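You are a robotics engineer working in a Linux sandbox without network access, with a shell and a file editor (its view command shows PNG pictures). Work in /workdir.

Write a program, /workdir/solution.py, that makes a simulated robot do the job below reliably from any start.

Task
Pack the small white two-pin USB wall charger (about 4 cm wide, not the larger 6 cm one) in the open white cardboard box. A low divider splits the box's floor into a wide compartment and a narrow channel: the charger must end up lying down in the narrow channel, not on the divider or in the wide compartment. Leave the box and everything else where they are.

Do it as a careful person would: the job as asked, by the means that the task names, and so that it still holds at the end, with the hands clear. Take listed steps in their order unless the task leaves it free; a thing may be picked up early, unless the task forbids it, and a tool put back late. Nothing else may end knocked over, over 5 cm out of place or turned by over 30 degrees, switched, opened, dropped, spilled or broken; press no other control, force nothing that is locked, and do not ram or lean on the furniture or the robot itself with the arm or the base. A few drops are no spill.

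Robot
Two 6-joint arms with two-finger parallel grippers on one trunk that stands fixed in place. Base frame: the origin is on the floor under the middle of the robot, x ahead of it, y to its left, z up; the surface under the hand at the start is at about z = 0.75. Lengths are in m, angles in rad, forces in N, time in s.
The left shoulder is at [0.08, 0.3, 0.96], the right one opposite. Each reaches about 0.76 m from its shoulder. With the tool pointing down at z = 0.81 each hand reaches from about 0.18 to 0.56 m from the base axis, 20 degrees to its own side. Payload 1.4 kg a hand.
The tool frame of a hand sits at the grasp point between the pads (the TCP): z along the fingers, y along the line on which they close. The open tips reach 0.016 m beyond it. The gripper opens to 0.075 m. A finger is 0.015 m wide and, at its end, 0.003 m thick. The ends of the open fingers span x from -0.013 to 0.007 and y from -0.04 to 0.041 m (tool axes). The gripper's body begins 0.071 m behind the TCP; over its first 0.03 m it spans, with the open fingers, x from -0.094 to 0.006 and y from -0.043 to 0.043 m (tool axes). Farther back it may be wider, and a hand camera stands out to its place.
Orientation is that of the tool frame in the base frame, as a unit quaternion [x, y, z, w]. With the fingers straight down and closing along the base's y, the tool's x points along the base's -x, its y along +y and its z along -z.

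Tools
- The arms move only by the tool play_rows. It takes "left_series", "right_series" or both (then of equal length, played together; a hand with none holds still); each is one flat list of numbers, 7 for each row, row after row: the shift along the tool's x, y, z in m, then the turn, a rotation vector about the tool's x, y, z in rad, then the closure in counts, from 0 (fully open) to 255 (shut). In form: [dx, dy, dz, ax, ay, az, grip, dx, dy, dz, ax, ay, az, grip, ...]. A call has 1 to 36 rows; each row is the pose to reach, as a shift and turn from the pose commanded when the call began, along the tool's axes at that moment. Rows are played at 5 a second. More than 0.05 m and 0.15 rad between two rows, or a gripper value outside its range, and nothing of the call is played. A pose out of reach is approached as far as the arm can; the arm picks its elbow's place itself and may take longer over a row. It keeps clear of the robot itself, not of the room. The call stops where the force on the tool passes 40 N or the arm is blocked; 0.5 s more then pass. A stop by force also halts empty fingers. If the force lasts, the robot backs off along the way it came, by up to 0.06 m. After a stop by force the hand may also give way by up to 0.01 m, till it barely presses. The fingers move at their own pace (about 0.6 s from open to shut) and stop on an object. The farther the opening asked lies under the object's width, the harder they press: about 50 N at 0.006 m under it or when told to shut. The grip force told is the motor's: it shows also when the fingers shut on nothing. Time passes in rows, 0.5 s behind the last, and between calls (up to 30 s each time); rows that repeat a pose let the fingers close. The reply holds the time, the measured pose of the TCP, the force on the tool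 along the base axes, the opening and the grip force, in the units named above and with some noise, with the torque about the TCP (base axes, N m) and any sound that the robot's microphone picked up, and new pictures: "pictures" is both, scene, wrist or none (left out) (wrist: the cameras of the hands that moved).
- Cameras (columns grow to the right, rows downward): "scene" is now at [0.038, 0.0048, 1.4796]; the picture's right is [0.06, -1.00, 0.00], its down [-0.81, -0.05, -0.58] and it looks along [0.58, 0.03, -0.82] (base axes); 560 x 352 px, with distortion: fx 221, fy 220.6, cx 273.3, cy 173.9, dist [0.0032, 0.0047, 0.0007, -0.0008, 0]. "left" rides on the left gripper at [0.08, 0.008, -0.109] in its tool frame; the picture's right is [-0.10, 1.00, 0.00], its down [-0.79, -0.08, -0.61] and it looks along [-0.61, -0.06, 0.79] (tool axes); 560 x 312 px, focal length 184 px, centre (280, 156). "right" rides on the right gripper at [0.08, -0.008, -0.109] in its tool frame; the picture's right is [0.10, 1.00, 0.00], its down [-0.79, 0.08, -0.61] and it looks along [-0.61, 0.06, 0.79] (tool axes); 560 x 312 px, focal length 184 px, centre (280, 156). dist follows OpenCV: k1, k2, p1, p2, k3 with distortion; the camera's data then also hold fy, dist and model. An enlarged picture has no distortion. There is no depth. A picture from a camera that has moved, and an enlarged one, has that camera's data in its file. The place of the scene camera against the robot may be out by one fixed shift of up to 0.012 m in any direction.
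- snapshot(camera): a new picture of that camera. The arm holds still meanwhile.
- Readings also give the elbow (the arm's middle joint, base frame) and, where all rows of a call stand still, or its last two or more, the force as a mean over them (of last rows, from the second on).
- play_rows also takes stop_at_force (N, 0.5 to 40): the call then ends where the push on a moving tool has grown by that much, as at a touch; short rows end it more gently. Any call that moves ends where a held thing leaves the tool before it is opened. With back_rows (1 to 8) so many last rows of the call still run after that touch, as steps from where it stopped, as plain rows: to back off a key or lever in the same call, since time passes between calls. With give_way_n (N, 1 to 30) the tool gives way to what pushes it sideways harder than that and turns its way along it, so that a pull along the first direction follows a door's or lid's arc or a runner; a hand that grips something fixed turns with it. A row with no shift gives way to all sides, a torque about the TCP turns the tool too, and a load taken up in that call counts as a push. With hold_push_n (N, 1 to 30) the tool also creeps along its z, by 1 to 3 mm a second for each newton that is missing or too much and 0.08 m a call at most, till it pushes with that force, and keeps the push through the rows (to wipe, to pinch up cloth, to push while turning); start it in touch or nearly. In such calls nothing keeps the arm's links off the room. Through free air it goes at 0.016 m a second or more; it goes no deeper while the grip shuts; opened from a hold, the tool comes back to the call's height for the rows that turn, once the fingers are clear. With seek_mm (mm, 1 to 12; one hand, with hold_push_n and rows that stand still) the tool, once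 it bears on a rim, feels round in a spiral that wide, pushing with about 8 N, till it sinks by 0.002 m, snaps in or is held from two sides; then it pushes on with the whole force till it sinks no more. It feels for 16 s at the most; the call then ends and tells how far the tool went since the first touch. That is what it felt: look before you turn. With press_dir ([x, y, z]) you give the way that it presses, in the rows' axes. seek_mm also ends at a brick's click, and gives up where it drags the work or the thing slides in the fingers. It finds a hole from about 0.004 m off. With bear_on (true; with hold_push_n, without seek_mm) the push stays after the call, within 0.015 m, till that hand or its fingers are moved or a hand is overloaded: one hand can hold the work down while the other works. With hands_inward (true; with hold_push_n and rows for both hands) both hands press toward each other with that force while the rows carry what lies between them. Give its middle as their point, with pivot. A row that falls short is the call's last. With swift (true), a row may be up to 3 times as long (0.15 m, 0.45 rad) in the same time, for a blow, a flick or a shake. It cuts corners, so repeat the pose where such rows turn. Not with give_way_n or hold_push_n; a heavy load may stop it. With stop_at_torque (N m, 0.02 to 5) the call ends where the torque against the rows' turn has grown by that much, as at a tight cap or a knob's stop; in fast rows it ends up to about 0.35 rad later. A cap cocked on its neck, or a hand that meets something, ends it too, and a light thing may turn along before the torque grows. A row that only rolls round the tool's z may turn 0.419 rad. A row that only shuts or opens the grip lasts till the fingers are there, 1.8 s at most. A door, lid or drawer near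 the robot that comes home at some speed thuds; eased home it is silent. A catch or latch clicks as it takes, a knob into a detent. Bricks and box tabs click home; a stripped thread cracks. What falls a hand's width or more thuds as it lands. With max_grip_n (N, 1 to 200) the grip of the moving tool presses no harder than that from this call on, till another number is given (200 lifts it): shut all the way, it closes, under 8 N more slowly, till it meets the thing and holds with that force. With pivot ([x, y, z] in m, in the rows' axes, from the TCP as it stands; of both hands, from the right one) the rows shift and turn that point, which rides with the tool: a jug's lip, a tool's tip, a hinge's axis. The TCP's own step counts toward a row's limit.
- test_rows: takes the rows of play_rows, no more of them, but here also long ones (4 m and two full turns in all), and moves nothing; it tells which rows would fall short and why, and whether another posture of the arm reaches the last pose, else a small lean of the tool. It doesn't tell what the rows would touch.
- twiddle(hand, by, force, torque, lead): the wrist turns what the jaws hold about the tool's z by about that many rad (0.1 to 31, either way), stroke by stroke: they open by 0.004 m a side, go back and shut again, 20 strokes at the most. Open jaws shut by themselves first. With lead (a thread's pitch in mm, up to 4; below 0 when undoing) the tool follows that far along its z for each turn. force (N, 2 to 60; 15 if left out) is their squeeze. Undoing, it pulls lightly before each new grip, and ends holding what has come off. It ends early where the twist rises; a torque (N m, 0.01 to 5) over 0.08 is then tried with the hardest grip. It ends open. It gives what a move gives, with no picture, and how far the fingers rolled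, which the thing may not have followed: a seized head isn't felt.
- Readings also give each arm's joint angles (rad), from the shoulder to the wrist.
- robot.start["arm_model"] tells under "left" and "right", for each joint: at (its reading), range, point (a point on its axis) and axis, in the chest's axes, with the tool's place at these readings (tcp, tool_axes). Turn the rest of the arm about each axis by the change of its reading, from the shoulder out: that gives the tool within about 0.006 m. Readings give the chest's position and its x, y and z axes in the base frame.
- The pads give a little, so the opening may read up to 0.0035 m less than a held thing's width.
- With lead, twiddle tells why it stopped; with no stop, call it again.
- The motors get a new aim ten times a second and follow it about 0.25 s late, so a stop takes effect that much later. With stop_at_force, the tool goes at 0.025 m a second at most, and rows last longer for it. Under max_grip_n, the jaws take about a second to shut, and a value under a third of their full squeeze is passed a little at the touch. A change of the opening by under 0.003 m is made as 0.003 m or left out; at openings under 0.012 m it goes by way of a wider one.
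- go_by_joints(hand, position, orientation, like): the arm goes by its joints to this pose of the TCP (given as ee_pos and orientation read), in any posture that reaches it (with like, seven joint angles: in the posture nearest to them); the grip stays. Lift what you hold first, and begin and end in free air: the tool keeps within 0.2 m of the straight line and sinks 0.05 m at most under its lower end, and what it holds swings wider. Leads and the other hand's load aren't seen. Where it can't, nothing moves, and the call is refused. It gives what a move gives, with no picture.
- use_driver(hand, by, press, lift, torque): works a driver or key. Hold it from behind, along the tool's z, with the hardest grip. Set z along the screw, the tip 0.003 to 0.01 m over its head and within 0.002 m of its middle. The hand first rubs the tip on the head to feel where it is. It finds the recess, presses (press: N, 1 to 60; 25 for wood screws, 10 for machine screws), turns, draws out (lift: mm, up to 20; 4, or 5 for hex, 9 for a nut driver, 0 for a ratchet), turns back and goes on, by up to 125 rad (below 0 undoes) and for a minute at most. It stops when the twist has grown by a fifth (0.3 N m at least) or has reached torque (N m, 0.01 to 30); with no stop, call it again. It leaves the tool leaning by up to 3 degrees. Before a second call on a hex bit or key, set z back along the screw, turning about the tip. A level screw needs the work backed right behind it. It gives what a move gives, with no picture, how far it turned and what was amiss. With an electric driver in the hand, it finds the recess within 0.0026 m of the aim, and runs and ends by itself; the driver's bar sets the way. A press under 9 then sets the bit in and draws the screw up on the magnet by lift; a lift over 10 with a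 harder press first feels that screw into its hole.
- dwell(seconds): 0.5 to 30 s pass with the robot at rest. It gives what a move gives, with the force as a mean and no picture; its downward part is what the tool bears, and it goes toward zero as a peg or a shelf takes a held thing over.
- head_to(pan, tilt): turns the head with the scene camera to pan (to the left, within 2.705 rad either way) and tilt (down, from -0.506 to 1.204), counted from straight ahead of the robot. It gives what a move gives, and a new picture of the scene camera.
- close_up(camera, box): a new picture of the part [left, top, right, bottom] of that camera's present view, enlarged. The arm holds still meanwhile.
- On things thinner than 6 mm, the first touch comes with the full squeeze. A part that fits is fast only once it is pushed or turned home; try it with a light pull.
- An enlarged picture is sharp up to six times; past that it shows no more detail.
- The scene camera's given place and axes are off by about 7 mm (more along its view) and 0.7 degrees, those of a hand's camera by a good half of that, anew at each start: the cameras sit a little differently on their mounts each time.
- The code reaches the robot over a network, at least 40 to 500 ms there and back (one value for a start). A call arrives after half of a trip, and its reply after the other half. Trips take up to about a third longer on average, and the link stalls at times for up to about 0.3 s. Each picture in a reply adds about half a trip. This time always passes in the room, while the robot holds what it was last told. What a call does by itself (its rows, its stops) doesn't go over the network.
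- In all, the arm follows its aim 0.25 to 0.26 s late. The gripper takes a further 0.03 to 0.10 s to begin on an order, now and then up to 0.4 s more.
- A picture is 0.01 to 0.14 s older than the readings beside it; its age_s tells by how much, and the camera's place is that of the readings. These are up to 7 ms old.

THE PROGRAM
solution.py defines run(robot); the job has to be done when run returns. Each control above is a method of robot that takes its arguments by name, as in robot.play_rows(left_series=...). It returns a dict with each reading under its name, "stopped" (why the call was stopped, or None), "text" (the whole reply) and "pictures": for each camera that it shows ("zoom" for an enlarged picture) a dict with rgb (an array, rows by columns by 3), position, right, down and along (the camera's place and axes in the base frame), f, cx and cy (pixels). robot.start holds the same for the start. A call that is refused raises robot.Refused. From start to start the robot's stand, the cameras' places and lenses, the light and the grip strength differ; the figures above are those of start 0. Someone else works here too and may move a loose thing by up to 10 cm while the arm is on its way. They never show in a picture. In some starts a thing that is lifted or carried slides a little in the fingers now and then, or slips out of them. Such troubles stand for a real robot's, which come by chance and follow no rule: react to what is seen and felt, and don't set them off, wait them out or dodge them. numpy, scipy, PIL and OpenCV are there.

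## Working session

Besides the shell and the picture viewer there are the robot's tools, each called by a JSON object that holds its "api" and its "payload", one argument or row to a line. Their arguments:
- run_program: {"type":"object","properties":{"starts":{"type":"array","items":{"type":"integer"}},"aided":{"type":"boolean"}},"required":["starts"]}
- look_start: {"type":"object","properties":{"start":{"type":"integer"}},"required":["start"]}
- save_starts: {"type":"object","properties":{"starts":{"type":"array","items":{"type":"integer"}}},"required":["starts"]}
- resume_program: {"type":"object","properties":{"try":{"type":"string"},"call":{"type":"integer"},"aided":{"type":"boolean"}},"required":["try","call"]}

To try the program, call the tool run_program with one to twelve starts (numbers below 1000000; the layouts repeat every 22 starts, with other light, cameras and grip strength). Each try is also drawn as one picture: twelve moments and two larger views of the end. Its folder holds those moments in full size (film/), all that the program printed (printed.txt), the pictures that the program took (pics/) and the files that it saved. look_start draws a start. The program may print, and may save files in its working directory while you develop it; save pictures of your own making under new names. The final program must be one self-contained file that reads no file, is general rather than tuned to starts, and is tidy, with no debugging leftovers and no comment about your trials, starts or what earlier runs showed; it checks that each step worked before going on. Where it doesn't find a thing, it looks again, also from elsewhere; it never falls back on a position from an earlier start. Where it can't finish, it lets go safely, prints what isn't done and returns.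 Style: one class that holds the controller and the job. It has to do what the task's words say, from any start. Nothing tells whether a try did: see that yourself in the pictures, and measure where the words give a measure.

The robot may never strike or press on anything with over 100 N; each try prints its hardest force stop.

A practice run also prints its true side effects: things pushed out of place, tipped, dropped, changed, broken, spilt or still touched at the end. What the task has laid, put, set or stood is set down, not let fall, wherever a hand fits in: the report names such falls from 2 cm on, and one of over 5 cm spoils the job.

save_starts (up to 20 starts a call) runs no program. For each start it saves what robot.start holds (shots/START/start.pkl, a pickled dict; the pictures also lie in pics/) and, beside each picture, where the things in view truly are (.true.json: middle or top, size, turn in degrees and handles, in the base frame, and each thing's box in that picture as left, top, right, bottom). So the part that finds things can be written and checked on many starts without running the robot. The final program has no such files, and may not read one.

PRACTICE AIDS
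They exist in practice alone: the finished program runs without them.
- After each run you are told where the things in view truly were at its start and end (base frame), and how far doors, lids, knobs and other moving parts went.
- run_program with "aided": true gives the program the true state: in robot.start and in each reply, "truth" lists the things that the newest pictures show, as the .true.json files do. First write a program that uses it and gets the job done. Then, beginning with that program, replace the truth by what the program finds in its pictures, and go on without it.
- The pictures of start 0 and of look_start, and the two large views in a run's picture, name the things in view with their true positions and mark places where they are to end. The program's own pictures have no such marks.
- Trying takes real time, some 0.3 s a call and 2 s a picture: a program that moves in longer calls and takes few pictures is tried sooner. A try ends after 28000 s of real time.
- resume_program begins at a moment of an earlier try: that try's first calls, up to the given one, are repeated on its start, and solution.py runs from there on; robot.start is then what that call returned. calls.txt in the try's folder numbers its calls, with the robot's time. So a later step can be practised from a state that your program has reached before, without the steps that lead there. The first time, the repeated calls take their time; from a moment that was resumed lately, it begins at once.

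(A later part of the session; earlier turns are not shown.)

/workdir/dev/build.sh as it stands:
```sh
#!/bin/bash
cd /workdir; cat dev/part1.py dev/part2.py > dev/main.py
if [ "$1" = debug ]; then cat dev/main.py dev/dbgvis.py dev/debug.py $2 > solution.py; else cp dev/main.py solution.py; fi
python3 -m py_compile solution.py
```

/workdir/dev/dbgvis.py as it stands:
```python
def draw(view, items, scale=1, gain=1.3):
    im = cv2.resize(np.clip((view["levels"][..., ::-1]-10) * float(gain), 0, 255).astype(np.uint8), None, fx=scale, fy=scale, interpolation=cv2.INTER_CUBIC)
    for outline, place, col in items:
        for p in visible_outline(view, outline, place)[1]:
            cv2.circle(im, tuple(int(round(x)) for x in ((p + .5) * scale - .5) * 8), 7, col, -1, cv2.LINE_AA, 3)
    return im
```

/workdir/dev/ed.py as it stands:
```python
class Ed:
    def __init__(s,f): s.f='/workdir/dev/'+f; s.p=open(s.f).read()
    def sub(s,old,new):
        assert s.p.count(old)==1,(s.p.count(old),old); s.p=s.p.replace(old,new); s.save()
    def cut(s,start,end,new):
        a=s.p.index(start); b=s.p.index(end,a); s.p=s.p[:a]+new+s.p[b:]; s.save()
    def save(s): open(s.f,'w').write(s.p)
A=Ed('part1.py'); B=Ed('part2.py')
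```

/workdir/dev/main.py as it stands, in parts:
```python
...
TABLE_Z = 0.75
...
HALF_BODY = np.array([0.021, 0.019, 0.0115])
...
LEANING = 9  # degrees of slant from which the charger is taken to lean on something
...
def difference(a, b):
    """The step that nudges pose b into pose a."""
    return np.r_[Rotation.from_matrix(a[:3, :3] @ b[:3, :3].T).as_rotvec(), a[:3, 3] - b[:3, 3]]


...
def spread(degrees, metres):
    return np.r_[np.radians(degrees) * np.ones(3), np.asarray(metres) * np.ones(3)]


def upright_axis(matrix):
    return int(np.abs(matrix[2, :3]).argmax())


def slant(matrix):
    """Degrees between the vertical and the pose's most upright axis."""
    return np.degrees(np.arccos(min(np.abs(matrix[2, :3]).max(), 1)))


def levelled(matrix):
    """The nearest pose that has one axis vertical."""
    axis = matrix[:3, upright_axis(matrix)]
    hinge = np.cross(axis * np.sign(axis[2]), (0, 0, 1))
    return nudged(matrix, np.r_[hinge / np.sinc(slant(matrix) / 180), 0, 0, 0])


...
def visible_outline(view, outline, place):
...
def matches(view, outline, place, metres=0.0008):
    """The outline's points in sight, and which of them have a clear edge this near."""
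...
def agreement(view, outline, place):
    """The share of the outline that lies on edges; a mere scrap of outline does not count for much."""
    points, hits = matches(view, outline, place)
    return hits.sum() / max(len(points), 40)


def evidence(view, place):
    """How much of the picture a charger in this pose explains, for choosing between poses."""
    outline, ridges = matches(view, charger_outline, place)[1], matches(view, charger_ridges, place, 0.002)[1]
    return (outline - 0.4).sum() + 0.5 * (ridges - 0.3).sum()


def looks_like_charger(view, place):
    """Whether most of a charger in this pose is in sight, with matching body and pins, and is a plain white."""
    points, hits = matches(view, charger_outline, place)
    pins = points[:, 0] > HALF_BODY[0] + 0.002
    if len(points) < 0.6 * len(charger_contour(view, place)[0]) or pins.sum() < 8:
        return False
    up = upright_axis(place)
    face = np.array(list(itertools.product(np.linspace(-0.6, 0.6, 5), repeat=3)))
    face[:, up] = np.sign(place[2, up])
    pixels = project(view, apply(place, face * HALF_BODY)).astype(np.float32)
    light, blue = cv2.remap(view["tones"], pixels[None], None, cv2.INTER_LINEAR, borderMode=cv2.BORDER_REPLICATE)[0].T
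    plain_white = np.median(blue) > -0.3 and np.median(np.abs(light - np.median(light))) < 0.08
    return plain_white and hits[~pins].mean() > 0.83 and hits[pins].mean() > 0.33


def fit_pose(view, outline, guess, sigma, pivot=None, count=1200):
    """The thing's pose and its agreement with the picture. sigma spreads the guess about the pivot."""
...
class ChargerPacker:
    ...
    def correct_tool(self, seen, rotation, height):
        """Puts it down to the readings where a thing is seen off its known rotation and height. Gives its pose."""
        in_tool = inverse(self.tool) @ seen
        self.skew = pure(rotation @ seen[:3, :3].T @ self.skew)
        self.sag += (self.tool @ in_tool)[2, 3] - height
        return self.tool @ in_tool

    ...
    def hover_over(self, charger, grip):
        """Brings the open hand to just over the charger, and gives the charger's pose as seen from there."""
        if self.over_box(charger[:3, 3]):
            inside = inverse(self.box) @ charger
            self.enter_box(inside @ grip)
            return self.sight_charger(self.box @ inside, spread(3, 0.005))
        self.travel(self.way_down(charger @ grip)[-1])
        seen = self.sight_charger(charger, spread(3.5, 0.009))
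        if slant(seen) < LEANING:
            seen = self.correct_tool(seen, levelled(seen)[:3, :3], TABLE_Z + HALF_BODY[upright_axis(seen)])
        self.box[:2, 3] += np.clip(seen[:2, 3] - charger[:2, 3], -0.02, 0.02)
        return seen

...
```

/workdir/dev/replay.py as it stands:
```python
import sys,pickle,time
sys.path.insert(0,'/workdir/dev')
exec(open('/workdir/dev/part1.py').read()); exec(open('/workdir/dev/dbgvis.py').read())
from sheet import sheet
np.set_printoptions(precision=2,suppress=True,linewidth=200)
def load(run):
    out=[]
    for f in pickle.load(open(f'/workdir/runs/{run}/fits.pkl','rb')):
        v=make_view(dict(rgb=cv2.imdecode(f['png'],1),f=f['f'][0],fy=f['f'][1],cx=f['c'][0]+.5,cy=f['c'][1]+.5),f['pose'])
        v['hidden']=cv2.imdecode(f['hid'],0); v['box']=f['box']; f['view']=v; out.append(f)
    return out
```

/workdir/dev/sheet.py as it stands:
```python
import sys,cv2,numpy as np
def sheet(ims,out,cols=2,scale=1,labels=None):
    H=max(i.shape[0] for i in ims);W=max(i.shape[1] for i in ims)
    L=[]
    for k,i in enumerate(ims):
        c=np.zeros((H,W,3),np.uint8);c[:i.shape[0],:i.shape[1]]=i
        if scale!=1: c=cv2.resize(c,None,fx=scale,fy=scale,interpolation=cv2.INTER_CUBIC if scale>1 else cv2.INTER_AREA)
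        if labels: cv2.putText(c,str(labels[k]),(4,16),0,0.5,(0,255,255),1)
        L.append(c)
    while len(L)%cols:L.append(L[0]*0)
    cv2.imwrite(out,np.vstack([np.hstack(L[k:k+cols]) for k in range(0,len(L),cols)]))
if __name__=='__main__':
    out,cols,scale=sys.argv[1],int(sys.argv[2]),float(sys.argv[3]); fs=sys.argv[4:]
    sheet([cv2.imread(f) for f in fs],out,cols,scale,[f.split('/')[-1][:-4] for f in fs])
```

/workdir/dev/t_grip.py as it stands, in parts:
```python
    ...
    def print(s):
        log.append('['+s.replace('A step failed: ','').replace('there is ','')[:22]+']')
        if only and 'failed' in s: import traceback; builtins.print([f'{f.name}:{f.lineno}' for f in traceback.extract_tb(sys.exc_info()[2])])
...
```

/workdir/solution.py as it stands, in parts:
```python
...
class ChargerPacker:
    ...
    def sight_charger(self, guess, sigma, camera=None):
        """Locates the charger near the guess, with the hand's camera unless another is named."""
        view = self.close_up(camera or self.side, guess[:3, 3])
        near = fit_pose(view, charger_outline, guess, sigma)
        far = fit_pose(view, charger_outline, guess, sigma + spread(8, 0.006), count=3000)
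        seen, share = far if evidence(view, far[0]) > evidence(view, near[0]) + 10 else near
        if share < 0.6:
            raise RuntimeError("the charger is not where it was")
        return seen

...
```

{"api": "run_program", "payload": {
  "starts": [33,34,35,36,37,38,39,40],
  "aided": true
}}

```text
start 33: the program ran to its end; ended at 89 s after 74 calls; force stops 0; side effects: none; picture: runs/017_start33/film.png
truly, at the start (base frame, m): small USB charger middle [0.331, 0.0, 0.761], turned -90.0 degrees; narrow box compartment top [0.567, -0.001, 0.753], turned -93.0 degrees; white box middle [0.562, -0.1, 0.825], turned -93.0 degrees; thick USB cable middle [0.67, 0.116, 0.759]; cotton bud sachet middle [0.783, -0.231, 0.762], turned -34.0 degrees; battery charger plug middle [0.739, 0.099, 0.755], turned 100.0 degrees; battery charger cord middle [0.771, 0.152, 0.761]
truly, at the end (base frame, m): small USB charger middle [0.562, -0.001, 0.765], turned -92.0 degrees; narrow box compartment top [0.567, -0.001, 0.753], turned -93.0 degrees; white box middle [0.562, -0.1, 0.825], turned -93.0 degrees; thick USB cable middle [0.67, 0.116, 0.759]; battery charger plug middle [0.739, 0.099, 0.755], turned 100.0 degrees; battery charger cord middle [0.771, 0.152, 0.761]
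The charger lies in the narrow channel.

start 34: the program ran to its end; ended at 131 s after 90 calls; force stops 0; side effects: none; picture: runs/017_start34/film.png
truly, at the start (base frame, m): small USB charger middle [0.331, -0.05, 0.761], turned -90.0 degrees; narrow box compartment top [0.567, -0.051, 0.753], turned -93.0 degrees; white box middle [0.562, -0.15, 0.825], turned -93.0 degrees; thick USB cable middle [0.67, 0.066, 0.759]; camera base middle [0.734, -0.044, 0.76], turned -128.0 degrees; battery charger cord middle [0.771, 0.102, 0.761]; battery charger plug middle [0.739, 0.049, 0.755], turned 100.0 degrees
truly, at the end (base frame, m): small USB charger middle [0.564, -0.047, 0.765], turned -92.0 degrees; narrow box compartment top [0.567, -0.051, 0.753], turned -93.0 degrees; white box middle [0.563, -0.15, 0.825], turned -93.0 degrees; thick USB cable middle [0.67, 0.066, 0.759]; battery charger cord middle [0.771, 0.102, 0.761]; battery charger plug middle [0.739, 0.049, 0.755], turned 100.0 degrees
A step failed: the charger is not where it was
The charger lies in the narrow channel.

start 35: the program ran to its end; ended at 111 s after 82 calls; force stops 0; side effects: none; picture: runs/017_start35/film.png
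truly, at the start (base frame, m): small USB charger middle [0.331, 0.05, 0.761], turned -90.0 degrees; narrow box compartment top [0.567, 0.049, 0.753], turned -93.0 degrees; white box middle [0.562, -0.05, 0.825], turned -93.0 degrees; thick USB cable middle [0.67, 0.166, 0.759]; battery charger cord middle [0.771, 0.202, 0.761]
truly, at the end (base frame, m): small USB charger middle [0.559, 0.051, 0.765], turned -95.0 degrees; narrow box compartment top [0.567, 0.049, 0.753], turned -93.0 degrees; thick USB cable middle [0.67, 0.166, 0.759]; white box middle [0.563, -0.05, 0.825], turned -93.0 degrees; battery charger plug middle [0.739, 0.149, 0.755], turned 100.0 degrees; battery charger cord middle [0.771, 0.202, 0.761]
The charger lies in the narrow channel.

start 36: the program ran to its end; ended at 124 s after 79 calls; force stops 0; side effects: none; picture: runs/017_start36/film.png
truly, at the start (base frame, m): small USB charger middle [0.331, 0.0, 0.761], turned -90.0 degrees; narrow box compartment top [0.567, -0.001, 0.753], turned -93.0 degrees; white box middle [0.562, -0.1, 0.825], turned -93.0 degrees; thick USB cable middle [0.67, 0.116, 0.759]; cotton bud sachet middle [0.783, -0.231, 0.762], turned -34.0 degrees; battery charger cord middle [0.771, 0.152, 0.761]
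truly, at the end (base frame, m): small USB charger middle [0.563, 0.002, 0.765], turned -92.0 degrees; narrow box compartment top [0.567, -0.001, 0.753], turned -93.0 degrees; white box middle [0.563, -0.1, 0.825], turned -93.0 degrees; thick USB cable middle [0.67, 0.116, 0.759]; battery charger cord middle [0.771, 0.152, 0.761]
A step failed: the charger does not lie flat in the channel
The charger lies in the narrow channel.

start 37: the program ran to its end; ended at 120 s after 80 calls; force stops 0; side effects: none; picture: runs/017_start37/film.png
truly, at the start (base frame, m): small USB charger middle [0.331, 0.05, 0.761], turned -90.0 degrees; narrow box compartment top [0.567, 0.049, 0.753], turned -93.0 degrees; white box middle [0.562, -0.05, 0.825], turned -93.0 degrees; thick USB cable middle [0.67, 0.166, 0.759]; battery charger plug middle [0.739, 0.149, 0.755], turned 100.0 degrees; battery charger cord middle [0.771, 0.202, 0.761]; cotton bud sachet middle [0.783, -0.181, 0.762], turned -34.0 degrees; thick USB cable USB-A plug middle [0.786, 0.11, 0.784], turned -44.0 degrees
truly, at the end (base frame, m): small USB charger middle [0.563, 0.049, 0.765], turned -93.0 degrees; narrow box compartment top [0.567, 0.049, 0.753], turned -93.0 degrees; thick USB cable middle [0.67, 0.166, 0.759]; white box middle [0.563, -0.05, 0.825], turned -93.0 degrees; battery charger plug middle [0.739, 0.149, 0.755], turned 100.0 degrees; battery charger cord middle [0.771, 0.202, 0.761]; thick USB cable USB-A plug middle [0.786, 0.11, 0.784], turned -44.0 degrees
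The charger lies in the narrow channel.

start 38: the program ran to its end; ended at 91 s after 74 calls; force stops 0; side effects: none; picture: runs/017_start38/film.png
truly, at the start (base frame, m): small USB charger middle [0.331, 0.0, 0.761], turned -90.0 degrees; narrow box compartment top [0.567, -0.001, 0.753], turned -93.0 degrees; white box middle [0.562, -0.1, 0.825], turned -93.0 degrees; thick USB cable middle [0.67, 0.116, 0.759]; cotton bud sachet middle [0.783, -0.231, 0.762], turned -34.0 degrees; battery charger plug middle [0.739, 0.099, 0.755], turned 100.0 degrees; battery charger cord middle [0.771, 0.152, 0.761]
truly, at the end (base frame, m): small USB charger middle [0.563, -0.001, 0.765], turned -91.0 degrees; narrow box compartment top [0.567, -0.001, 0.753], turned -93.0 degrees; white box middle [0.562, -0.1, 0.825], turned -93.0 degrees; thick USB cable middle [0.67, 0.116, 0.759]; battery charger plug middle [0.739, 0.099, 0.755], turned 100.0 degrees; battery charger cord middle [0.771, 0.152, 0.761]
The charger lies in the narrow channel.

start 39: the program ran to its end; ended at 105 s after 74 calls; force stops 0; side effects: none; picture: runs/017_start39/film.png
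truly, at the start (base frame, m): small USB charger middle [0.331, 0.05, 0.761], turned -90.0 degrees; narrow box compartment top [0.567, 0.049, 0.753], turned -93.0 degrees; white box middle [0.562, -0.05, 0.825], turned -93.0 degrees; thick USB cable middle [0.67, 0.166, 0.759]; battery charger plug middle [0.739, 0.149, 0.755], turned 100.0 degrees; battery charger cord middle [0.771, 0.202, 0.761]; cotton bud sachet middle [0.783, -0.181, 0.762], turned -34.0 degrees
truly, at the end (base frame, m): small USB charger middle [0.562, 0.049, 0.765], turned -93.0 degrees; narrow box compartment top [0.567, 0.049, 0.753], turned -93.0 degrees; thick USB cable middle [0.67, 0.166, 0.759]; white box middle [0.563, -0.05, 0.825], turned -93.0 degrees; battery charger plug middle [0.739, 0.149, 0.755], turned 100.0 degrees; battery charger cord middle [0.771, 0.202, 0.761]
The charger lies in the narrow channel.

start 40: the program ran to its end; ended at 122 s after 92 calls; force stops 0; side effects: none; picture: runs/017_start40/film.png
truly, at the start (base frame, m): small USB charger middle [0.331, 0.0, 0.761], turned -90.0 degrees; narrow box compartment top [0.567, -0.001, 0.753], turned -93.0 degrees; white box middle [0.562, -0.1, 0.825], turned -93.0 degrees; thick USB cable middle [0.67, 0.116, 0.759]; battery charger cord middle [0.771, 0.152, 0.761]
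truly, at the end (base frame, m): small USB charger middle [0.558, 0.0, 0.765], turned -84.0 degrees; narrow box compartment top [0.567, -0.001, 0.753], turned -93.0 degrees; white box middle [0.562, -0.101, 0.825], turned -93.0 degrees; thick USB cable middle [0.67, 0.116, 0.759]; battery charger plug middle [0.739, 0.099, 0.755], turned 100.0 degrees; battery charger cord middle [0.771, 0.152, 0.761]
A step failed: the charger is not where it was
The charger lies in the narrow channel.
```

```bash
cd /workdir && for r in runs/017_start*; do echo "== $r"; grep -E 'MOVE|BOX' $r/dbg.txt; cat $r/printed.txt | cut -c1-70 | uniq -c; done; sed -n '/MOVE/,$p' runs/017_start36/dbg.txt | cut -c1-220 | grep -v '^    miss' | head -120
```

```text
== runs/017_start33
MOVE [  0.    0.  -13.1][15.7 12.9 -2.2]
BOX [-61.6   2.8]
      1 The charger lies in the narrow channel.
== runs/017_start34
MOVE [ -0.    0.  -70.4][-28.   56.7   1.1]
BOX [-21.3  -0.7]
      1 A step failed: the charger is not where it was
      1 The charger lies in the narrow channel.
== runs/017_start35
MOVE [ 0.   0.  -3.2][ 19.9 -17.4  -0. ]
BOX [-57.8  -2.3]
      1 The charger lies in the narrow channel.
== runs/017_start36
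MOVE [-0.   0.  -8.1][38.4 62.6 -0.6]
BOX [-27.9 -18.9]
      1 A step failed: the charger does not lie flat in the channel
      1 The charger lies in the narrow channel.
== runs/017_start37
MOVE [ -0.    0.  -26.8][-31.8  45.   -0.5]
BOX [-30.8 -82.7]
      1 The charger lies in the narrow channel.
== runs/017_start38
MOVE [  0.   -0.  -22.9][ 16.6 -58.9  -1.6]
BOX [-18.1  10.6]
      1 The charger lies in the narrow channel.
== runs/017_start39
MOVE [ 0.  -0.  29.3][-32.9  36.8  -1.4]
BOX [-43.6   6.5]
      1 The charger lies in the narrow channel.
== runs/017_start40
MOVE [  -0.     0.  -129.3][23.  78.2 -0.8]
BOX [-20.2 -10.4]
      1 A step failed: the charger is not where it was
      1 The charger lies in the narrow channel.
MOVE [-0.   0.  -8.1][38.4 62.6 -0.6]
> travel
t29.3 rows 13 [380.   68.9 793.9] F [-3.6, -4.5, 1.4] w 0.0411 58.3  
t30.3 rows 2 [380.2  69.6 773.3] F [-0.4, -0.9, 3.2] w 0.0411 58.5  
t31.1 rows 1 [381.3  68.  774.9] F [1.5, 1.9, -1.5] w 0.0411 59.1  
t31.9 rows 1 [380.6  69.5 774.3] F [1.7, 2.0, -0.6] w 0.0411 58.7  
    settled [-0.2  0.3  0.1][ 0.1 -0.8 -0.7]
t33.0 rows 2 [380.4  69.6 774.2] F [0.5, -1.0, -0.6] w 0.0575 0.0  
t34.2 rows 3 [380.7  69.6 822.7] F [-0.4, -1.5, -2.2] w 0.0575 0.0  
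> stand_clear
> travel
t39.3 rows 21 [ 336.7 -295.5  881.9] F [-2.1, 0.1, -0.6] w 0.0575 0.1  
t40.5 rows 2 [ 336.3 -295.9  881.8] F [-3.1, -0.2, -0.5] w 0.0751 0.1  
> stand_clear
> find_box
  fit 9 box 0.99 [-0.1 -0.1 -0. ][ 3.2 13.1 -1.7] 
  fit 9 box 0.77 [ 0.2 -0.   0. ][ 3.7 13.9 -3.1] 
> choose_grip
> pick
t44.5 rows 2 [ 336.7 -296.7  881.6] F [-1.6, 0.2, -0.4] w 0.0581 0.1  
> travel
t48.6 rows 17 [338.   10.2 829.4] F [-3.6, -2.9, 1.4] w 0.0581 0.0  
  fit 10 cha 0.14 [-0.9 -0.7  1.4][-4.2 21.1 -2.6] inbox [-233.7  110.6   11.5] [   0.9    0.7 -176.8] TRUE [-190.5  163.4   11. ] yaw -8 tilt 90 z[0.75, 0.773]
  fit 10 cha 0.87 [-1.   0.6 -8.4][35.5 60.2 -3.6] inbox [-196.   151.6   10.5] [  1.1  -0.5 173.4] TRUE [-190.5  163.4   11. ] yaw -8 tilt 90 z[0.75, 0.773]
t51.5 rows 7 [376.2  68.4 792.4] F [-2.3, -4.5, 1.2] w 0.0581 0.0  
t52.3 rows 1 [379.3  69.2 794.3] F [2.1, 1.2, 0.2] w 0.0581 0.1  
    settled [ 0.6 -0.5 -0.3][ 0.8 -0.3  1.1]
  fit 11 cha 0.90 [ 0.4 -0.2 -0.3][ 3.  -1.1  0.3] inbox [-211.1  130.9   11.8] [ -0.4   0.1 173.2] TRUE [-190.5  163.4   11. ] yaw -8 tilt 90 z[0.75, 0.773]
  fit 11 cha 0.90 [ 0.5 -0.2 -0.4][ 3.1 -1.1  0.3] inbox [-211.1  130.9   11.8] [ -0.5   0.1 173. ] TRUE [-190.5  163.4   11. ] yaw -8 tilt 90 z[0.75, 0.773]
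t54.2 rows 2 [380.3  69.1 773.8] F [-3.0, -2.8, 1.9] w 0.0581 0.0  
t55.0 rows 1 [381.2  67.6 773.4] F [2.2, 2.0, -0.7] w 0.0581 0.1  
    settled [ 0.2 -0.3 -0.1][-0.3 -0.8 -0.2]
  fit 12 cha 0.83 [ 0.1 -0.   0. ][ 0.9 -0.3  0.1] inbox [-210.2  130.6   11.9] [ -0.1  -0.  173.2] TRUE [-190.5  163.4   11. ] yaw -8 tilt 90 z[0.75, 0.773]
  fit 12 cha 0.83 [ 0.1 -0.   0.1][ 0.9 -0.4  0.1] inbox [-210.2  130.6   11.9] [ -0.1  -0.  173.2] TRUE [-190.5  163.4   11. ] yaw -8 tilt 90 z[0.75, 0.773]
t58.0 rows 2 [382.2  67.2 772.9] F [-0.9, 1.3, 0.2] w 0.0411 58.9  
t59.0 rows 2 [380.3  65.5 784.9] F [0.0, 0.7, -3.0] w 0.0411 59.3  
  fit 13 cha 0.79 [ 0.5  0.4 -0.2][ 0.1  0.  -0.1] inbox [-212.   128.7   23.7] [  0.   -0.4 172.8] TRUE [-193.4  161.3   23. ] yaw -8 tilt 90 z[0.761, 0.785]
  fit 13 cha 0.79 [ 0.5  0.4 -0.2][ 0.1  0.1 -0.1] inbox [-212.   128.8   23.7] [  0.   -0.4 172.8] TRUE [-193.4  161.3   23. ] yaw -8 tilt 90 z[0.761, 0.785]
BOX [-27.9 -18.9]
> travel
t62.1 rows 7 [361.   74.4 955.8] F [-4.3, -4.1, -3.8] w 0.0411 59.0  
> pack
> travel
t63.2 rows 2 [344.   86.1 956.5] F [3.3, 1.5, 0.3] w 0.0411 59.3  
> travel
t65.8 rows 9 [563.2 -39.8 957.2] F [-5.8, -2.0, -1.5] w 0.0411 59.2  
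  fit 14 box 0.97 [0.4 0.8 1.2][  5.1 -12.4  -1.5] 
t68.4 rows 7 [573.7 -21.1 853. ] F [-7.9, -3.4, 0.1] w 0.0411 58.8  
  fit 15 box 0.88 [ 0.1 -0.2  0.3][-1.2  4.2  1.2] 
  fit 16 cha 0.87 [-0.6 -0.  -0.1][-0.  -0.5 -0. ] inbox [ 7.9 80.7 91.6] [  0.9   7.2 179.7] TRUE [ 7.1 82.  92.2] yaw 0 tilt 83 z[0.826, 0.856]
  fit 16 cha 0.88 [-0.7 -0.  -0.2][-0.  -0.6  0. ] inbox [ 7.9 80.6 91.6] [  0.9   7.3 179.7] TRUE [ 7.1 82.  92.2] yaw 0 tilt 83 z[0.826, 0.856]
t71.6 rows 5 [572.8  -0.8 810.2] F [-12.8, -5.8, 0.1] w 0.0411 58.9  
t72.4 rows 1 [573.8  -0.3 810.9] F [2.3, 1.1, -0.1] w 0.0411 59.3  
t73.2 rows 1 [573.8  -0.3 810.8] F [1.9, -0.1, 0.1] w 0.0411 58.6  
    settled [-0.1 -0.3  0. ][ 0.2 -1.   1.2]
  fit 17 box 0.83 [-0.1  0.1  0.5][ 1.3 -0.9  1.4] 
  fit 18 cha 0.73 [-0.   0.   0.5][-0.1 -0.1  0.1] inbox [  6.  102.3  48.3] [   0.     6.4 -180. ] TRUE [  7.1 103.2  50. ] yaw 1 tilt 84 z[0.784, 0.813]
  fit 18 cha 0.83 [37.1  0.6 -4. ][ 0.8 -5.2  3.3] inbox [ 7.2 97.2 51.6] [-36.9   1.4 172.8] TRUE [  7.1 103.2  50. ] yaw 1 tilt 84 z[0.784, 0.813]
t76.0 rows 4 [571.3  -2.8 781.4] F [-1.0, -0.8, 0.7] w 0.0411 59.2  
  fit 19 box 0.99 [ 0.2 -0.1 -0.3][-0.9 -1.3 -1. ] 
t77.4 rows 1 [573.3  -3.5 778.4] F [-1.9, 0.0, 0.9] w 0.0411 59.0  
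    settled [ 0.1  0.2 -0.2][-0.5  0.6 -0.1]
t79.0 rows 2 [573.1  -2.6 778.1] F [-0.5, 0.3, 0.9] w 0.0571 0.1  
t81.0 rows 7 [573.2 -14.  852.6] F [10.6, 4.5, -1.0] w 0.0571 0.1  
  fit 20 box 0.86 [-0.1 -0.  -0.4][ 0.7 -0.7 -0. ] 
  fit 21 cha 0.73 [-2.5  0.7  0.9][ 0.3 -0.  -0.9] inbox [  5.  101.1  15.7] [   2.5   -0.6 -179.4] TRUE [  4.2 102.   15. ] yaw 1 tilt 90 z[0.754, 0.777]
  fit 21 cha 0.83 [-30.2   0.7  -1.9][ 1.2 10.2 -0.5] inbox [  5.3 111.3  16.1] [ 30.1   1.3 178.2] TRUE [  4.2 102.   15. ] yaw 1 tilt 90 z[0.754, 0.777]
< pack cpu 4.7
> confirm
!! confirm RuntimeError('the charger does not lie flat in the channel')
> stand_clear
> travel
t88.1 rows 24 [ 337.3 -295.3  882.9] F [0.7, 0.1, 2.1] w 0.0571 0.0  
t89.3 rows 2 [ 336.7 -295.2  882. ] F [-0.2, -1.1, 0.6] w 0.0751 0.0  
> find_box
  fit 22 box 0.98 [-0.1 -0.  -0.1][ 1.8 11.3 -0.6] 
  fit 22 box 0.78 [0.2 0.  0. ][ 2.2 12.2 -1.5] 
> find_charger
> travel
t111.0 rows 19 [567.6 -59.8 959.4] F [-2.5, -0.8, 0.5] w 0.0751 0.0  
  fit 26 box 0.92 [-0.7  0.6  0.1][ -5.1 -14.8   0.3] 
< find_charger cpu 21.7
> stand_clear
> travel
t124.2 rows 19 [ 337.7 -298.   881.3] F [0.0, 0.1, 2.3] w 0.0751 0.1  
```

```bash
cd /workdir && cat > /tmp/v.py <<'EOF'
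exec(open('/workdir/dev/replay.py').read())
ims=[]
for f in load('017_start36'):
    if f['id'] in (18,21):
        v=f['view']; s=spread(4,.003) if f['id']==18 else spread(3,.003)
        n=fit_pose(v,charger_outline,f['guess'],s); 
        print(evidence(v,n[0]),evidence(v,f['place']))
        ims+= [draw(v,[]),draw(v,[(charger_outline,n[0],(0,0,255))]),draw(v,[(charger_outline,f['place'],(0,0,255))])]
sheet(ims,'/tmp/s.png',3,1)
EOF
python3 /tmp/v.py
```

```text
45.45000000000001 49.749999999999986
49.24999999999999 65.80000000000001
```

View /tmp/s.png

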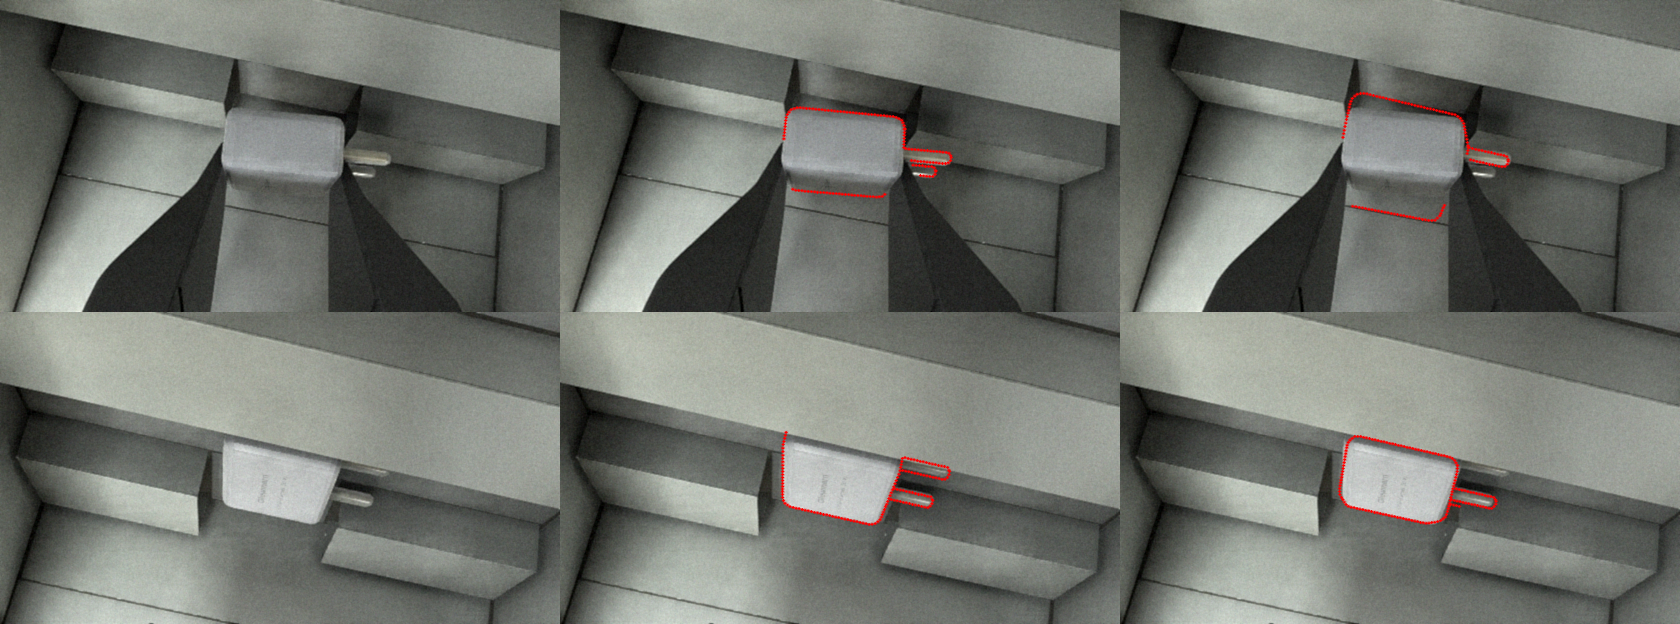

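```bash
cd /workdir && python3 - <<'EOF'
exec(open('/workdir/dev/ed.py').read())
A.cut('def evidence(view, place):','def looks_like','''def along_box_edges(view, place):
    """Which points in sight of the charger's outline run along one of the box's own edges."""
    _, pixels, normals, _ = visible_outline(view, charger_outline, place)
    _, box_pixels, box_normals, _ = visible_outline(view, box_outline, view["box"])
    slack = max(0.002 * view["f"][0] / np.linalg.norm(place[:3, 3] - view["pose"][:3, 3]), 3)
    near = np.linalg.norm(pixels[:, None] - box_pixels, axis=2) < slack
    return (near & (np.abs(normals @ box_normals.T) > 0.97)).any(1)


def evidence(view, place):
    """How much of the picture a charger in this pose explains that the box does not, for choosing between poses."""
    outline, ridges = matches(view, charger_outline, place)[1], matches(view, charger_ridges, place, 0.002)[1]
    return (outline - 0.4) @ ~along_box_edges(view, place) + 0.5 * (ridges - 0.3).sum()


''')
B.sub('''        if slant(seen) < LEANING:
            seen = self.correct_tool(seen, levelled(seen)[:3, :3], TABLE_Z + HALF_BODY[upright_axis(seen)])
        self.box[:2, 3] += np.clip(seen[:2, 3] - charger[:2, 3], -0.02, 0.02)
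''','''        if np.abs(difference(seen, charger) / spread(25, 0.03)).max() > 1:
            raise RuntimeError("the charger has been moved")
        if slant(seen) < LEANING:
            seen = self.correct_tool(seen, levelled(seen)[:3, :3], TABLE_Z + HALF_BODY[upright_axis(seen)])
        self.box[:2, 3] += np.clip(seen[:2, 3] - charger[:2, 3], -0.015, 0.015)
''')
EOF
cat > dev/t_nf.py <<'EOF'
exec(open('/workdir/dev/replay.py').read())
import glob,os
def old(view, place):
    outline, ridges = matches(view, charger_outline, place)[1], matches(view, charger_ridges, place, 0.002)[1]
    return (outline - 0.4).sum() + 0.5 * (ridges - 0.3).sum()
runs=sorted(os.path.basename(r) for pat in sys.argv[2:] for r in glob.glob('/workdir/runs/'+pat+'*') if os.path.exists(r+'/fits.pkl'))
out=[];n=0
for run in runs:
    for f in load(run):
        if f['name']!='cha' or f['sigma'][2]>np.radians(15): continue
        v=f['view']; s=f['sigma']
        if s[0]>np.radians(8): s=s-spread(8,.006)
        a=fit_pose(v,charger_outline,f['guess'],s)[0]; b=fit_pose(v,charger_outline,f['guess'],s+spread(8,.006),count=3000)[0]; n+=1
        d=difference(a,b)
        if np.abs(d/spread(5,.003)).max()>1:
            print(len(out),run,f['id'],'old %.0f new %.0f'%(old(v,b)-old(v,a),evidence(v,b)-evidence(v,a)),'%.2f %.2f'%(agreement(v,charger_outline,a),agreement(v,charger_outline,b)),np.degrees(d[:3]).round(),(d[3:]*1e3).round(),flush=True)
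            out.append((run,f['id'],a,b,draw(v,[(charger_outline,a,(0,255,0)),(charger_outline,b,(0,0,255))])))
print(n); pickle.dump(out,open(sys.argv[1],'wb'))
EOF
(python3 dev/t_nf.py /tmp/nf1.pkl 014 017 > /tmp/nf1.txt 2>&1 &); python3 dev/t_nf.py /tmp/nf2.pkl 013 015 > /tmp/nf2.txt 2>&1; sleep 20; cat /tmp/nf1.txt /tmp/nf2.txt; grep -h -A3 '> pick' runs/014*/dbg.txt -A6 | grep 'fit' | cut -c1-70 | awk 'NR%2==1'
```

```text
0 014_start108 14 old -14 new -14 0.89 0.85 [14. -5. -6.] [ 1. -4.  5.]
1 014_start108 17 old -1 new -29 0.90 0.83 [34.  2.  4.] [ -2. -12.  -0.]
2 014_start108 19 old -11 new 3 0.91 0.79 [  1. -13.   2.] [-4. -0.  2.]
3 014_start109 25 old -4 new -14 0.90 0.87 [  4. -12.  -0.] [ 2.  1. -5.]
4 014_start110 16 old -11 new -3 0.87 0.83 [11.  0.  0.] [-0. -1. -1.]
5 014_start110 18 old -1 new -1 0.93 0.86 [ -4. -12.  -0.] [ 2. -0. -4.]
6 014_start111 14 old -9 new -13 0.83 0.82 [16. -6. -3.] [ 0. -4.  6.]
7 014_start111 17 old -4 new -15 0.84 0.76 [31.  1.  1.] [ -1. -15.   2.]
8 014_start111 19 old 12 new 12 0.84 0.88 [ -3. -12.   0.] [-1.  0. -1.]
9 014_start112 11 old 5 new 5 0.94 0.94 [-4.  1.  1.] [ 1. -8.  3.]
10 014_start112 15 old -24 new -32 0.97 0.83 [ 7. -7. -2.] [ 0. -2.  5.]
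11 014_start112 22 old 0 new 2 0.77 0.70 [  1. -21.   2.] [-5. -1.  1.]
12 014_start113 11 old 1 new 1 0.92 0.90 [-4.  1.  1.] [ 1. -8.  3.]
13 014_start113 17 old -16 new -16 0.94 0.91 [14. -1. -2.] [ 0. -2.  4.]
14 014_start113 19 old -34 new -45 0.94 0.75 [24. -3. -5.] [ 1. -1.  7.]
15 014_start113 22 old -4 new -15 0.97 0.85 [41. -1.  4.] [ -1. -14.   3.]
16 014_start113 24 old 14 new 12 0.78 0.88 [-0. -7.  0.] [ 1. -0. -2.]
17 014_start114 15 old -20 new -18 0.94 0.83 [ 18.  -5. -11.] [ 1. -2.  5.]
18 014_start114 22 old 9 new -12 0.80 0.81 [29.  1.  0.] [ -1. -12.   1.]
19 014_start114 24 old -4 new -3 0.96 0.95 [-1.  6.  0.] [ 2.  0. -2.]
20 014_start115 13 old -16 new -15 0.87 0.84 [-29.  -3.  -7.] [ 1.  5. -6.]
21 014_start115 16 old -9 new -15 0.94 0.79 [35. -1. -1.] [ -0. -13.   1.]
22 014_start115 18 old -3 new -2 0.84 0.75 [  1. -20.   1.] [-3.  0. -1.]
23 014_start116 16 old -15 new -9 0.87 0.71 [33.  0. -1.] [ -1. -14.   1.]
24 014_start116 18 old -15 new -15 0.95 0.72 [ -1. -22.   0.] [-0. -0. -5.]
25 014_start117 13 old -3 new -11 0.90 0.96 [10. -0.  2.] [-1. -0.  2.]
26 014_start117 16 old -24 new -18 0.96 0.74 [36. -1. -4.] [  0. -14.   3.]
27 014_start117 18 old -12 new -11 0.92 0.83 [ -2. -12.  -1.] [-1. -0. -0.]
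28 014_start118 13 old -16 new -16 0.82 0.75 [13. -3. -3.] [ 0. -1.  3.]
29 014_start118 18 old -13 new -7 0.91 0.73 [ -3. -21.  -3.] [-3.  0. -0.]
30 014_start119 16 old 8 new -7 0.86 0.81 [31.  0. -0.] [ -1. -15.   2.]
31 014_start119 18 old 3 new 4 0.84 0.89 [-2. -9. -0.] [ 1. -0. -3.]
32 017_start33 16 old 4 new 4 0.88 0.90 [-6.  1.  3.] [  1. -10.   4.]
33 017_start33 18 old -19 new -18 0.92 0.86 [-30.  -2.  -8.] [ 1.  4. -6.]
34 017_start33 21 old -25 new -18 0.92 0.66 [42.  1.  6.] [ -2. -11.   1.]
35 017_start33 23 old -5 new -2 0.85 0.82 [ -0. -12.   0.] [ 1.  0. -4.]
36 017_start34 10 old 74 new 74 0.18 0.52 [-11.  -1. -17.] [ 35. -34.   5.]
37 017_start34 21 old -9 new -11 0.77 0.79 [-26.   1.  -0.] [ 0.  3. -5.]
38 017_start34 24 old -5 new -19 0.77 0.72 [28. -1. -1.] [ 0. -7. -2.]
39 017_start34 26 old -2 new -3 0.90 0.82 [ -2. -17.   0.] [-1. -0. -2.]
40 017_start35 24 old -25 new -25 0.92 0.79 [-23.  -1.  -6.] [ 1.  2. -4.]
41 017_start35 27 old -30 new -22 0.91 0.73 [16. -1. -1.] [-0. -4. -0.]
42 017_start36 10 old 141 new 141 0.14 0.87 [ 0. -1. 10.] [-40. -39.   1.]
43 017_start36 18 old 4 new -4 0.73 0.83 [-37.  -1.   4.] [-1.  5. -3.]
44 017_start36 21 old 17 new -12 0.73 0.83 [28.  0.  3.] [ -1. -10.  -0.]
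45 017_start37 11 old 74 new 74 0.46 0.90 [-4.  2. 24.] [  5. -17.   8.]
46 017_start37 19 old -12 new -12 0.93 0.89 [10. -1.  1.] [-1. -2.  3.]
47 017_start37 21 old 3 new 0 0.93 0.94 [-2.  0. -1.] [ 0. -5.  2.]
48 017_start37 26 old -9 new 3 0.89 0.75 [31. -1. -4.] [ -0. -14.   1.]
49 017_start38 10 old 96 new 96 0.18 0.85 [-1. -2. 22.] [-36.  47.   0.]
50 017_start38 19 old -16 new -13 0.92 0.87 [15. -5. -4.] [ 0. -3.  5.]
51 017_start38 22 old -2 new -21 0.91 0.81 [40.  0. -1.] [ -0. -13.   2.]
52 017_start38 24 old 7 new -7 0.82 0.89 [ -1. -12.  -2.] [ 4.  0. -7.]
53 017_start39 10 old 92 new 92 0.59 0.97 [  3. -11. -23.] [ 5. -6.  4.]
54 017_start39 16 old 7 new 7 0.87 0.91 [-0.  0. -1.] [ 1. -4.  1.]
55 017_start39 18 old -8 new -8 0.90 0.91 [16.  0.  4.] [-1. -1.  4.]
56 017_start39 21 old -20 new -37 0.90 0.68 [30.  3.  5.] [ -2. -10.  -2.]
57 017_start39 23 old -10 new -12 0.83 0.70 [ -5. -21.  -2.] [-4. -0.  0.]
58 017_start40 10 old 44 new 44 0.23 0.50 [ 5. 10. 30.] [ -4. -40.  17.]
59 017_start40 22 old -24 new -24 0.95 0.85 [-27.  -0.  -5.] [ 1.  4. -5.]
60 017_start40 27 old 4 new -3 0.88 0.87 [ -2. -11.  -4.] [-1.  1. -0.]
217
0 013_start20 11 old -20 new -20 0.96 0.89 [5. 0. 0.] [-0. -0. -1.]
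1 013_start21 20 old 30 new 36 0.79 0.93 [ 8. -0. -5.] [ 1. -3. -2.]
2 013_start21 32 old -12 new -18 0.86 0.83 [10. -1.  1.] [ 0. -2.  3.]
3 013_start21 35 old -22 new -22 0.95 0.85 [14. -2. -0.] [-0. -0.  3.]
4 013_start21 40 old 9 new -11 0.88 0.87 [40.  1.  2.] [ -1. -11.   1.]
5 013_start21 42 old -8 new -9 0.80 0.66 [ -2. -24.  -0.] [-2.  0. -3.]
6 013_start22 42 old -12 new -12 0.91 0.89 [10. -3. -4.] [ 1. -1.  3.]
7 013_start22 44 old -21 new -20 0.96 0.91 [-28.   3.   3.] [-0.  3. -5.]
8 013_start22 47 old -12 new -14 0.93 0.79 [31.  0.  3.] [ -1. -14.   2.]
9 013_start22 49 old 1 new 6 0.98 0.88 [ -1. -19.   1.] [-0. -0. -4.]
10 013_start24 26 old 4 new 4 0.72 0.82 [14. -3.  1.] [  0. -10.   7.]
11 013_start24 28 old -5 new -6 0.80 0.82 [12. -3. -7.] [ 2. -3.  4.]
12 013_start24 30 old 1 new 1 0.79 0.87 [11. -3. -2.] [ 0. -2.  4.]
13 013_start24 35 old -8 new -0 0.93 0.83 [23. -1. -1.] [-0. -9. -1.]
14 015_start25 44 old 13 new -1 0.78 0.90 [-12.   2.  -0.] [-0. -0.  0.]
15 015_start25 46 old 1 new -1 1.00 0.93 [13. -2.  3.] [-1. -6. -3.]
16 015_start25 47 old -3 new -5 0.93 0.84 [10. -3.  1.] [-1. -6. -2.]
17 015_start25 48 old -5 new -1 0.83 0.82 [-8. -0.  2.] [ 0. -0.  0.]
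18 015_start25 62 old 5 new -19 0.85 0.81 [35. -1.  2.] [ -1. -12.   1.]
19 015_start26 24 old 14 new 14 0.80 0.91 [-2. -1.  1.] [-1. -7.  0.]
20 015_start26 44 old -13 new -23 0.94 0.78 [38.  1.  5.] [ -2. -11.  -1.]
21 015_start26 46 old -7 new -6 0.91 0.82 [  2. -12.  -0.] [-3. -0.  1.]
22 015_start27 29 old 10 new 10 0.89 0.94 [-2.  1. -1.] [ 1. -5.  2.]
23 015_start27 34 old -18 new -16 0.89 0.69 [31. -1.  0.] [ -1. -14.   2.]
24 015_start27 36 old 7 new 7 0.85 0.86 [-3. -9. -0.] [ 5.  0. -8.]
25 015_start28 20 old 4 new 4 0.96 1.00 [-1. -0.  1.] [-1. -3. -1.]
26 015_start28 30 old 1 new 1 0.81 0.88 [15. -1. -2.] [ 0. -1.  3.]
27 015_start28 35 old -8 new -26 0.91 0.73 [32.  1.  2.] [ -1. -13.   1.]
28 015_start28 37 old -11 new -20 0.79 0.65 [  1. -23.   3.] [-0.  1. -5.]
29 015_start30 27 old -6 new -6 0.95 0.98 [11. -1.  0.] [-0.  0.  2.]
30 015_start30 32 old -28 new -15 0.97 0.70 [30. -0. -0.] [ -1. -19.   4.]
31 015_start30 34 old -20 new -5 0.95 0.72 [ -1. -21.   2.] [-6. -0.  4.]
32 015_start31 66 old -24 new -18 0.70 0.12 [4. 8. 1.] [ 1. -1.  4.]
  fit 5 cha 0.89 [ 3.1 -1.5  1.7][-0.6  6.   5.4] inbox [-228.3   95.6
  fit 5 cha 0.98 [ 0.7  1.5 -1.8][-3.5  5.7 -1.4] inbox [-229.3   96.2
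  fit 5 cha 0.96 [ 2.8 -2.1  0.4][-8.5  5.9  6.7] inbox [-236.    94.9
  fit 5 cha 0.88 [-0.  -1.   1.4][-0.   5.4  0. ] inbox [-228.    94.3
  fit 5 cha 0.98 [ 0.3  1.5 -0.5][-16.4  -6.8  -2.8] inbox [-243.1   8
  fit 5 cha 0.99 [ 0.4 -3.8  1.6][12.2  1.  -2.1] inbox [-216.2   91.3
  fit 5 cha 0.86 [ 0.8  1.5 -0.1][-4.7 -3.   0. ] inbox [-229.4   87.1
  fit 5 cha 0.96 [ 2.6 -0.3 -2.1][-3.   8.2  3.7] inbox [-230.9   97.5
  fit 5 cha 0.80 [ 1.   3.3 -1.8][ -9.3 -19.   -4.2] inbox [-237.3   6
  fit 5 cha 0.90 [-0.5  2.3  0.2][ -8.7 -16.8  -5.3] inbox [-236.3   7
  fit 5 cha 0.93 [ 3.4 -2.4  0.2][-13.4  15.2   6.4] inbox [-240.4  10
  fit 5 cha 0.96 [ 2.4 -3.3  1.4][5.6 3.1 6.3] inbox [-218.2   93.8   bash:  5654 Killed                     python3 dev/t_nf.py /tmp/nf2.pkl 013 015 > /tmp/nf2.txt 2>&1
```

```bash
cd /workdir && python3 - <<'EOF'
exec(open('/workdir/dev/ed.py').read())
B.sub('''        if np.abs(difference(seen, charger) / spread(25, 0.03)).max() > 1:
            raise RuntimeError("the charger has been moved")
''','')
B.sub('''        self.box[:2, 3] += np.clip(seen[:2, 3] - charger[:2, 3], -0.015, 0.015)
''','''        offset = seen[:2, 3] - charger[:2, 3]
        if np.linalg.norm(offset) < 0.022:  # so little is the scene camera's error, which the box's place shares
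            self.box[:2, 3] += offset
''')
B.sub("far if evidence(view, far[0]) > evidence(view, near[0]) + 10 else near","far if far[1] > 0.7 and evidence(view, far[0]) > evidence(view, near[0]) + 14 else near")
EOF
dev/build.sh debug dev/sc_slip.py; tail -16 solution.py
```

```text
def _setup(p):
    """stop the arm and drop the charger somewhere along the real carry path, once"""
    rng = np.random.default_rng(int(p.robot.start['pictures']['scene']['rgb'].sum()))
    def pack():
        del p.pack
        low = p.plan_packing()[1]; e = p.way_down(low)[0]
        u = rng.uniform(-2, 1)
        if u < -1: p.move([lifted(p.tool, .18 * (u + 2))])
        elif u < 0: p.travel(pose(position=(.07 * u, 0, 0)) @ e)
        else:
            p.travel(e); p.sight_box(spread(3, .012)); low = p.plan_packing()[1]; e = p.way_down(low)[0]
            p.move([e, nudged(e, .8 * u * difference(low, e))])
        _log('DROP', u); p.release(); p.set_opening(0)

        raise RuntimeError('hook drop')
    p.pack = pack
```

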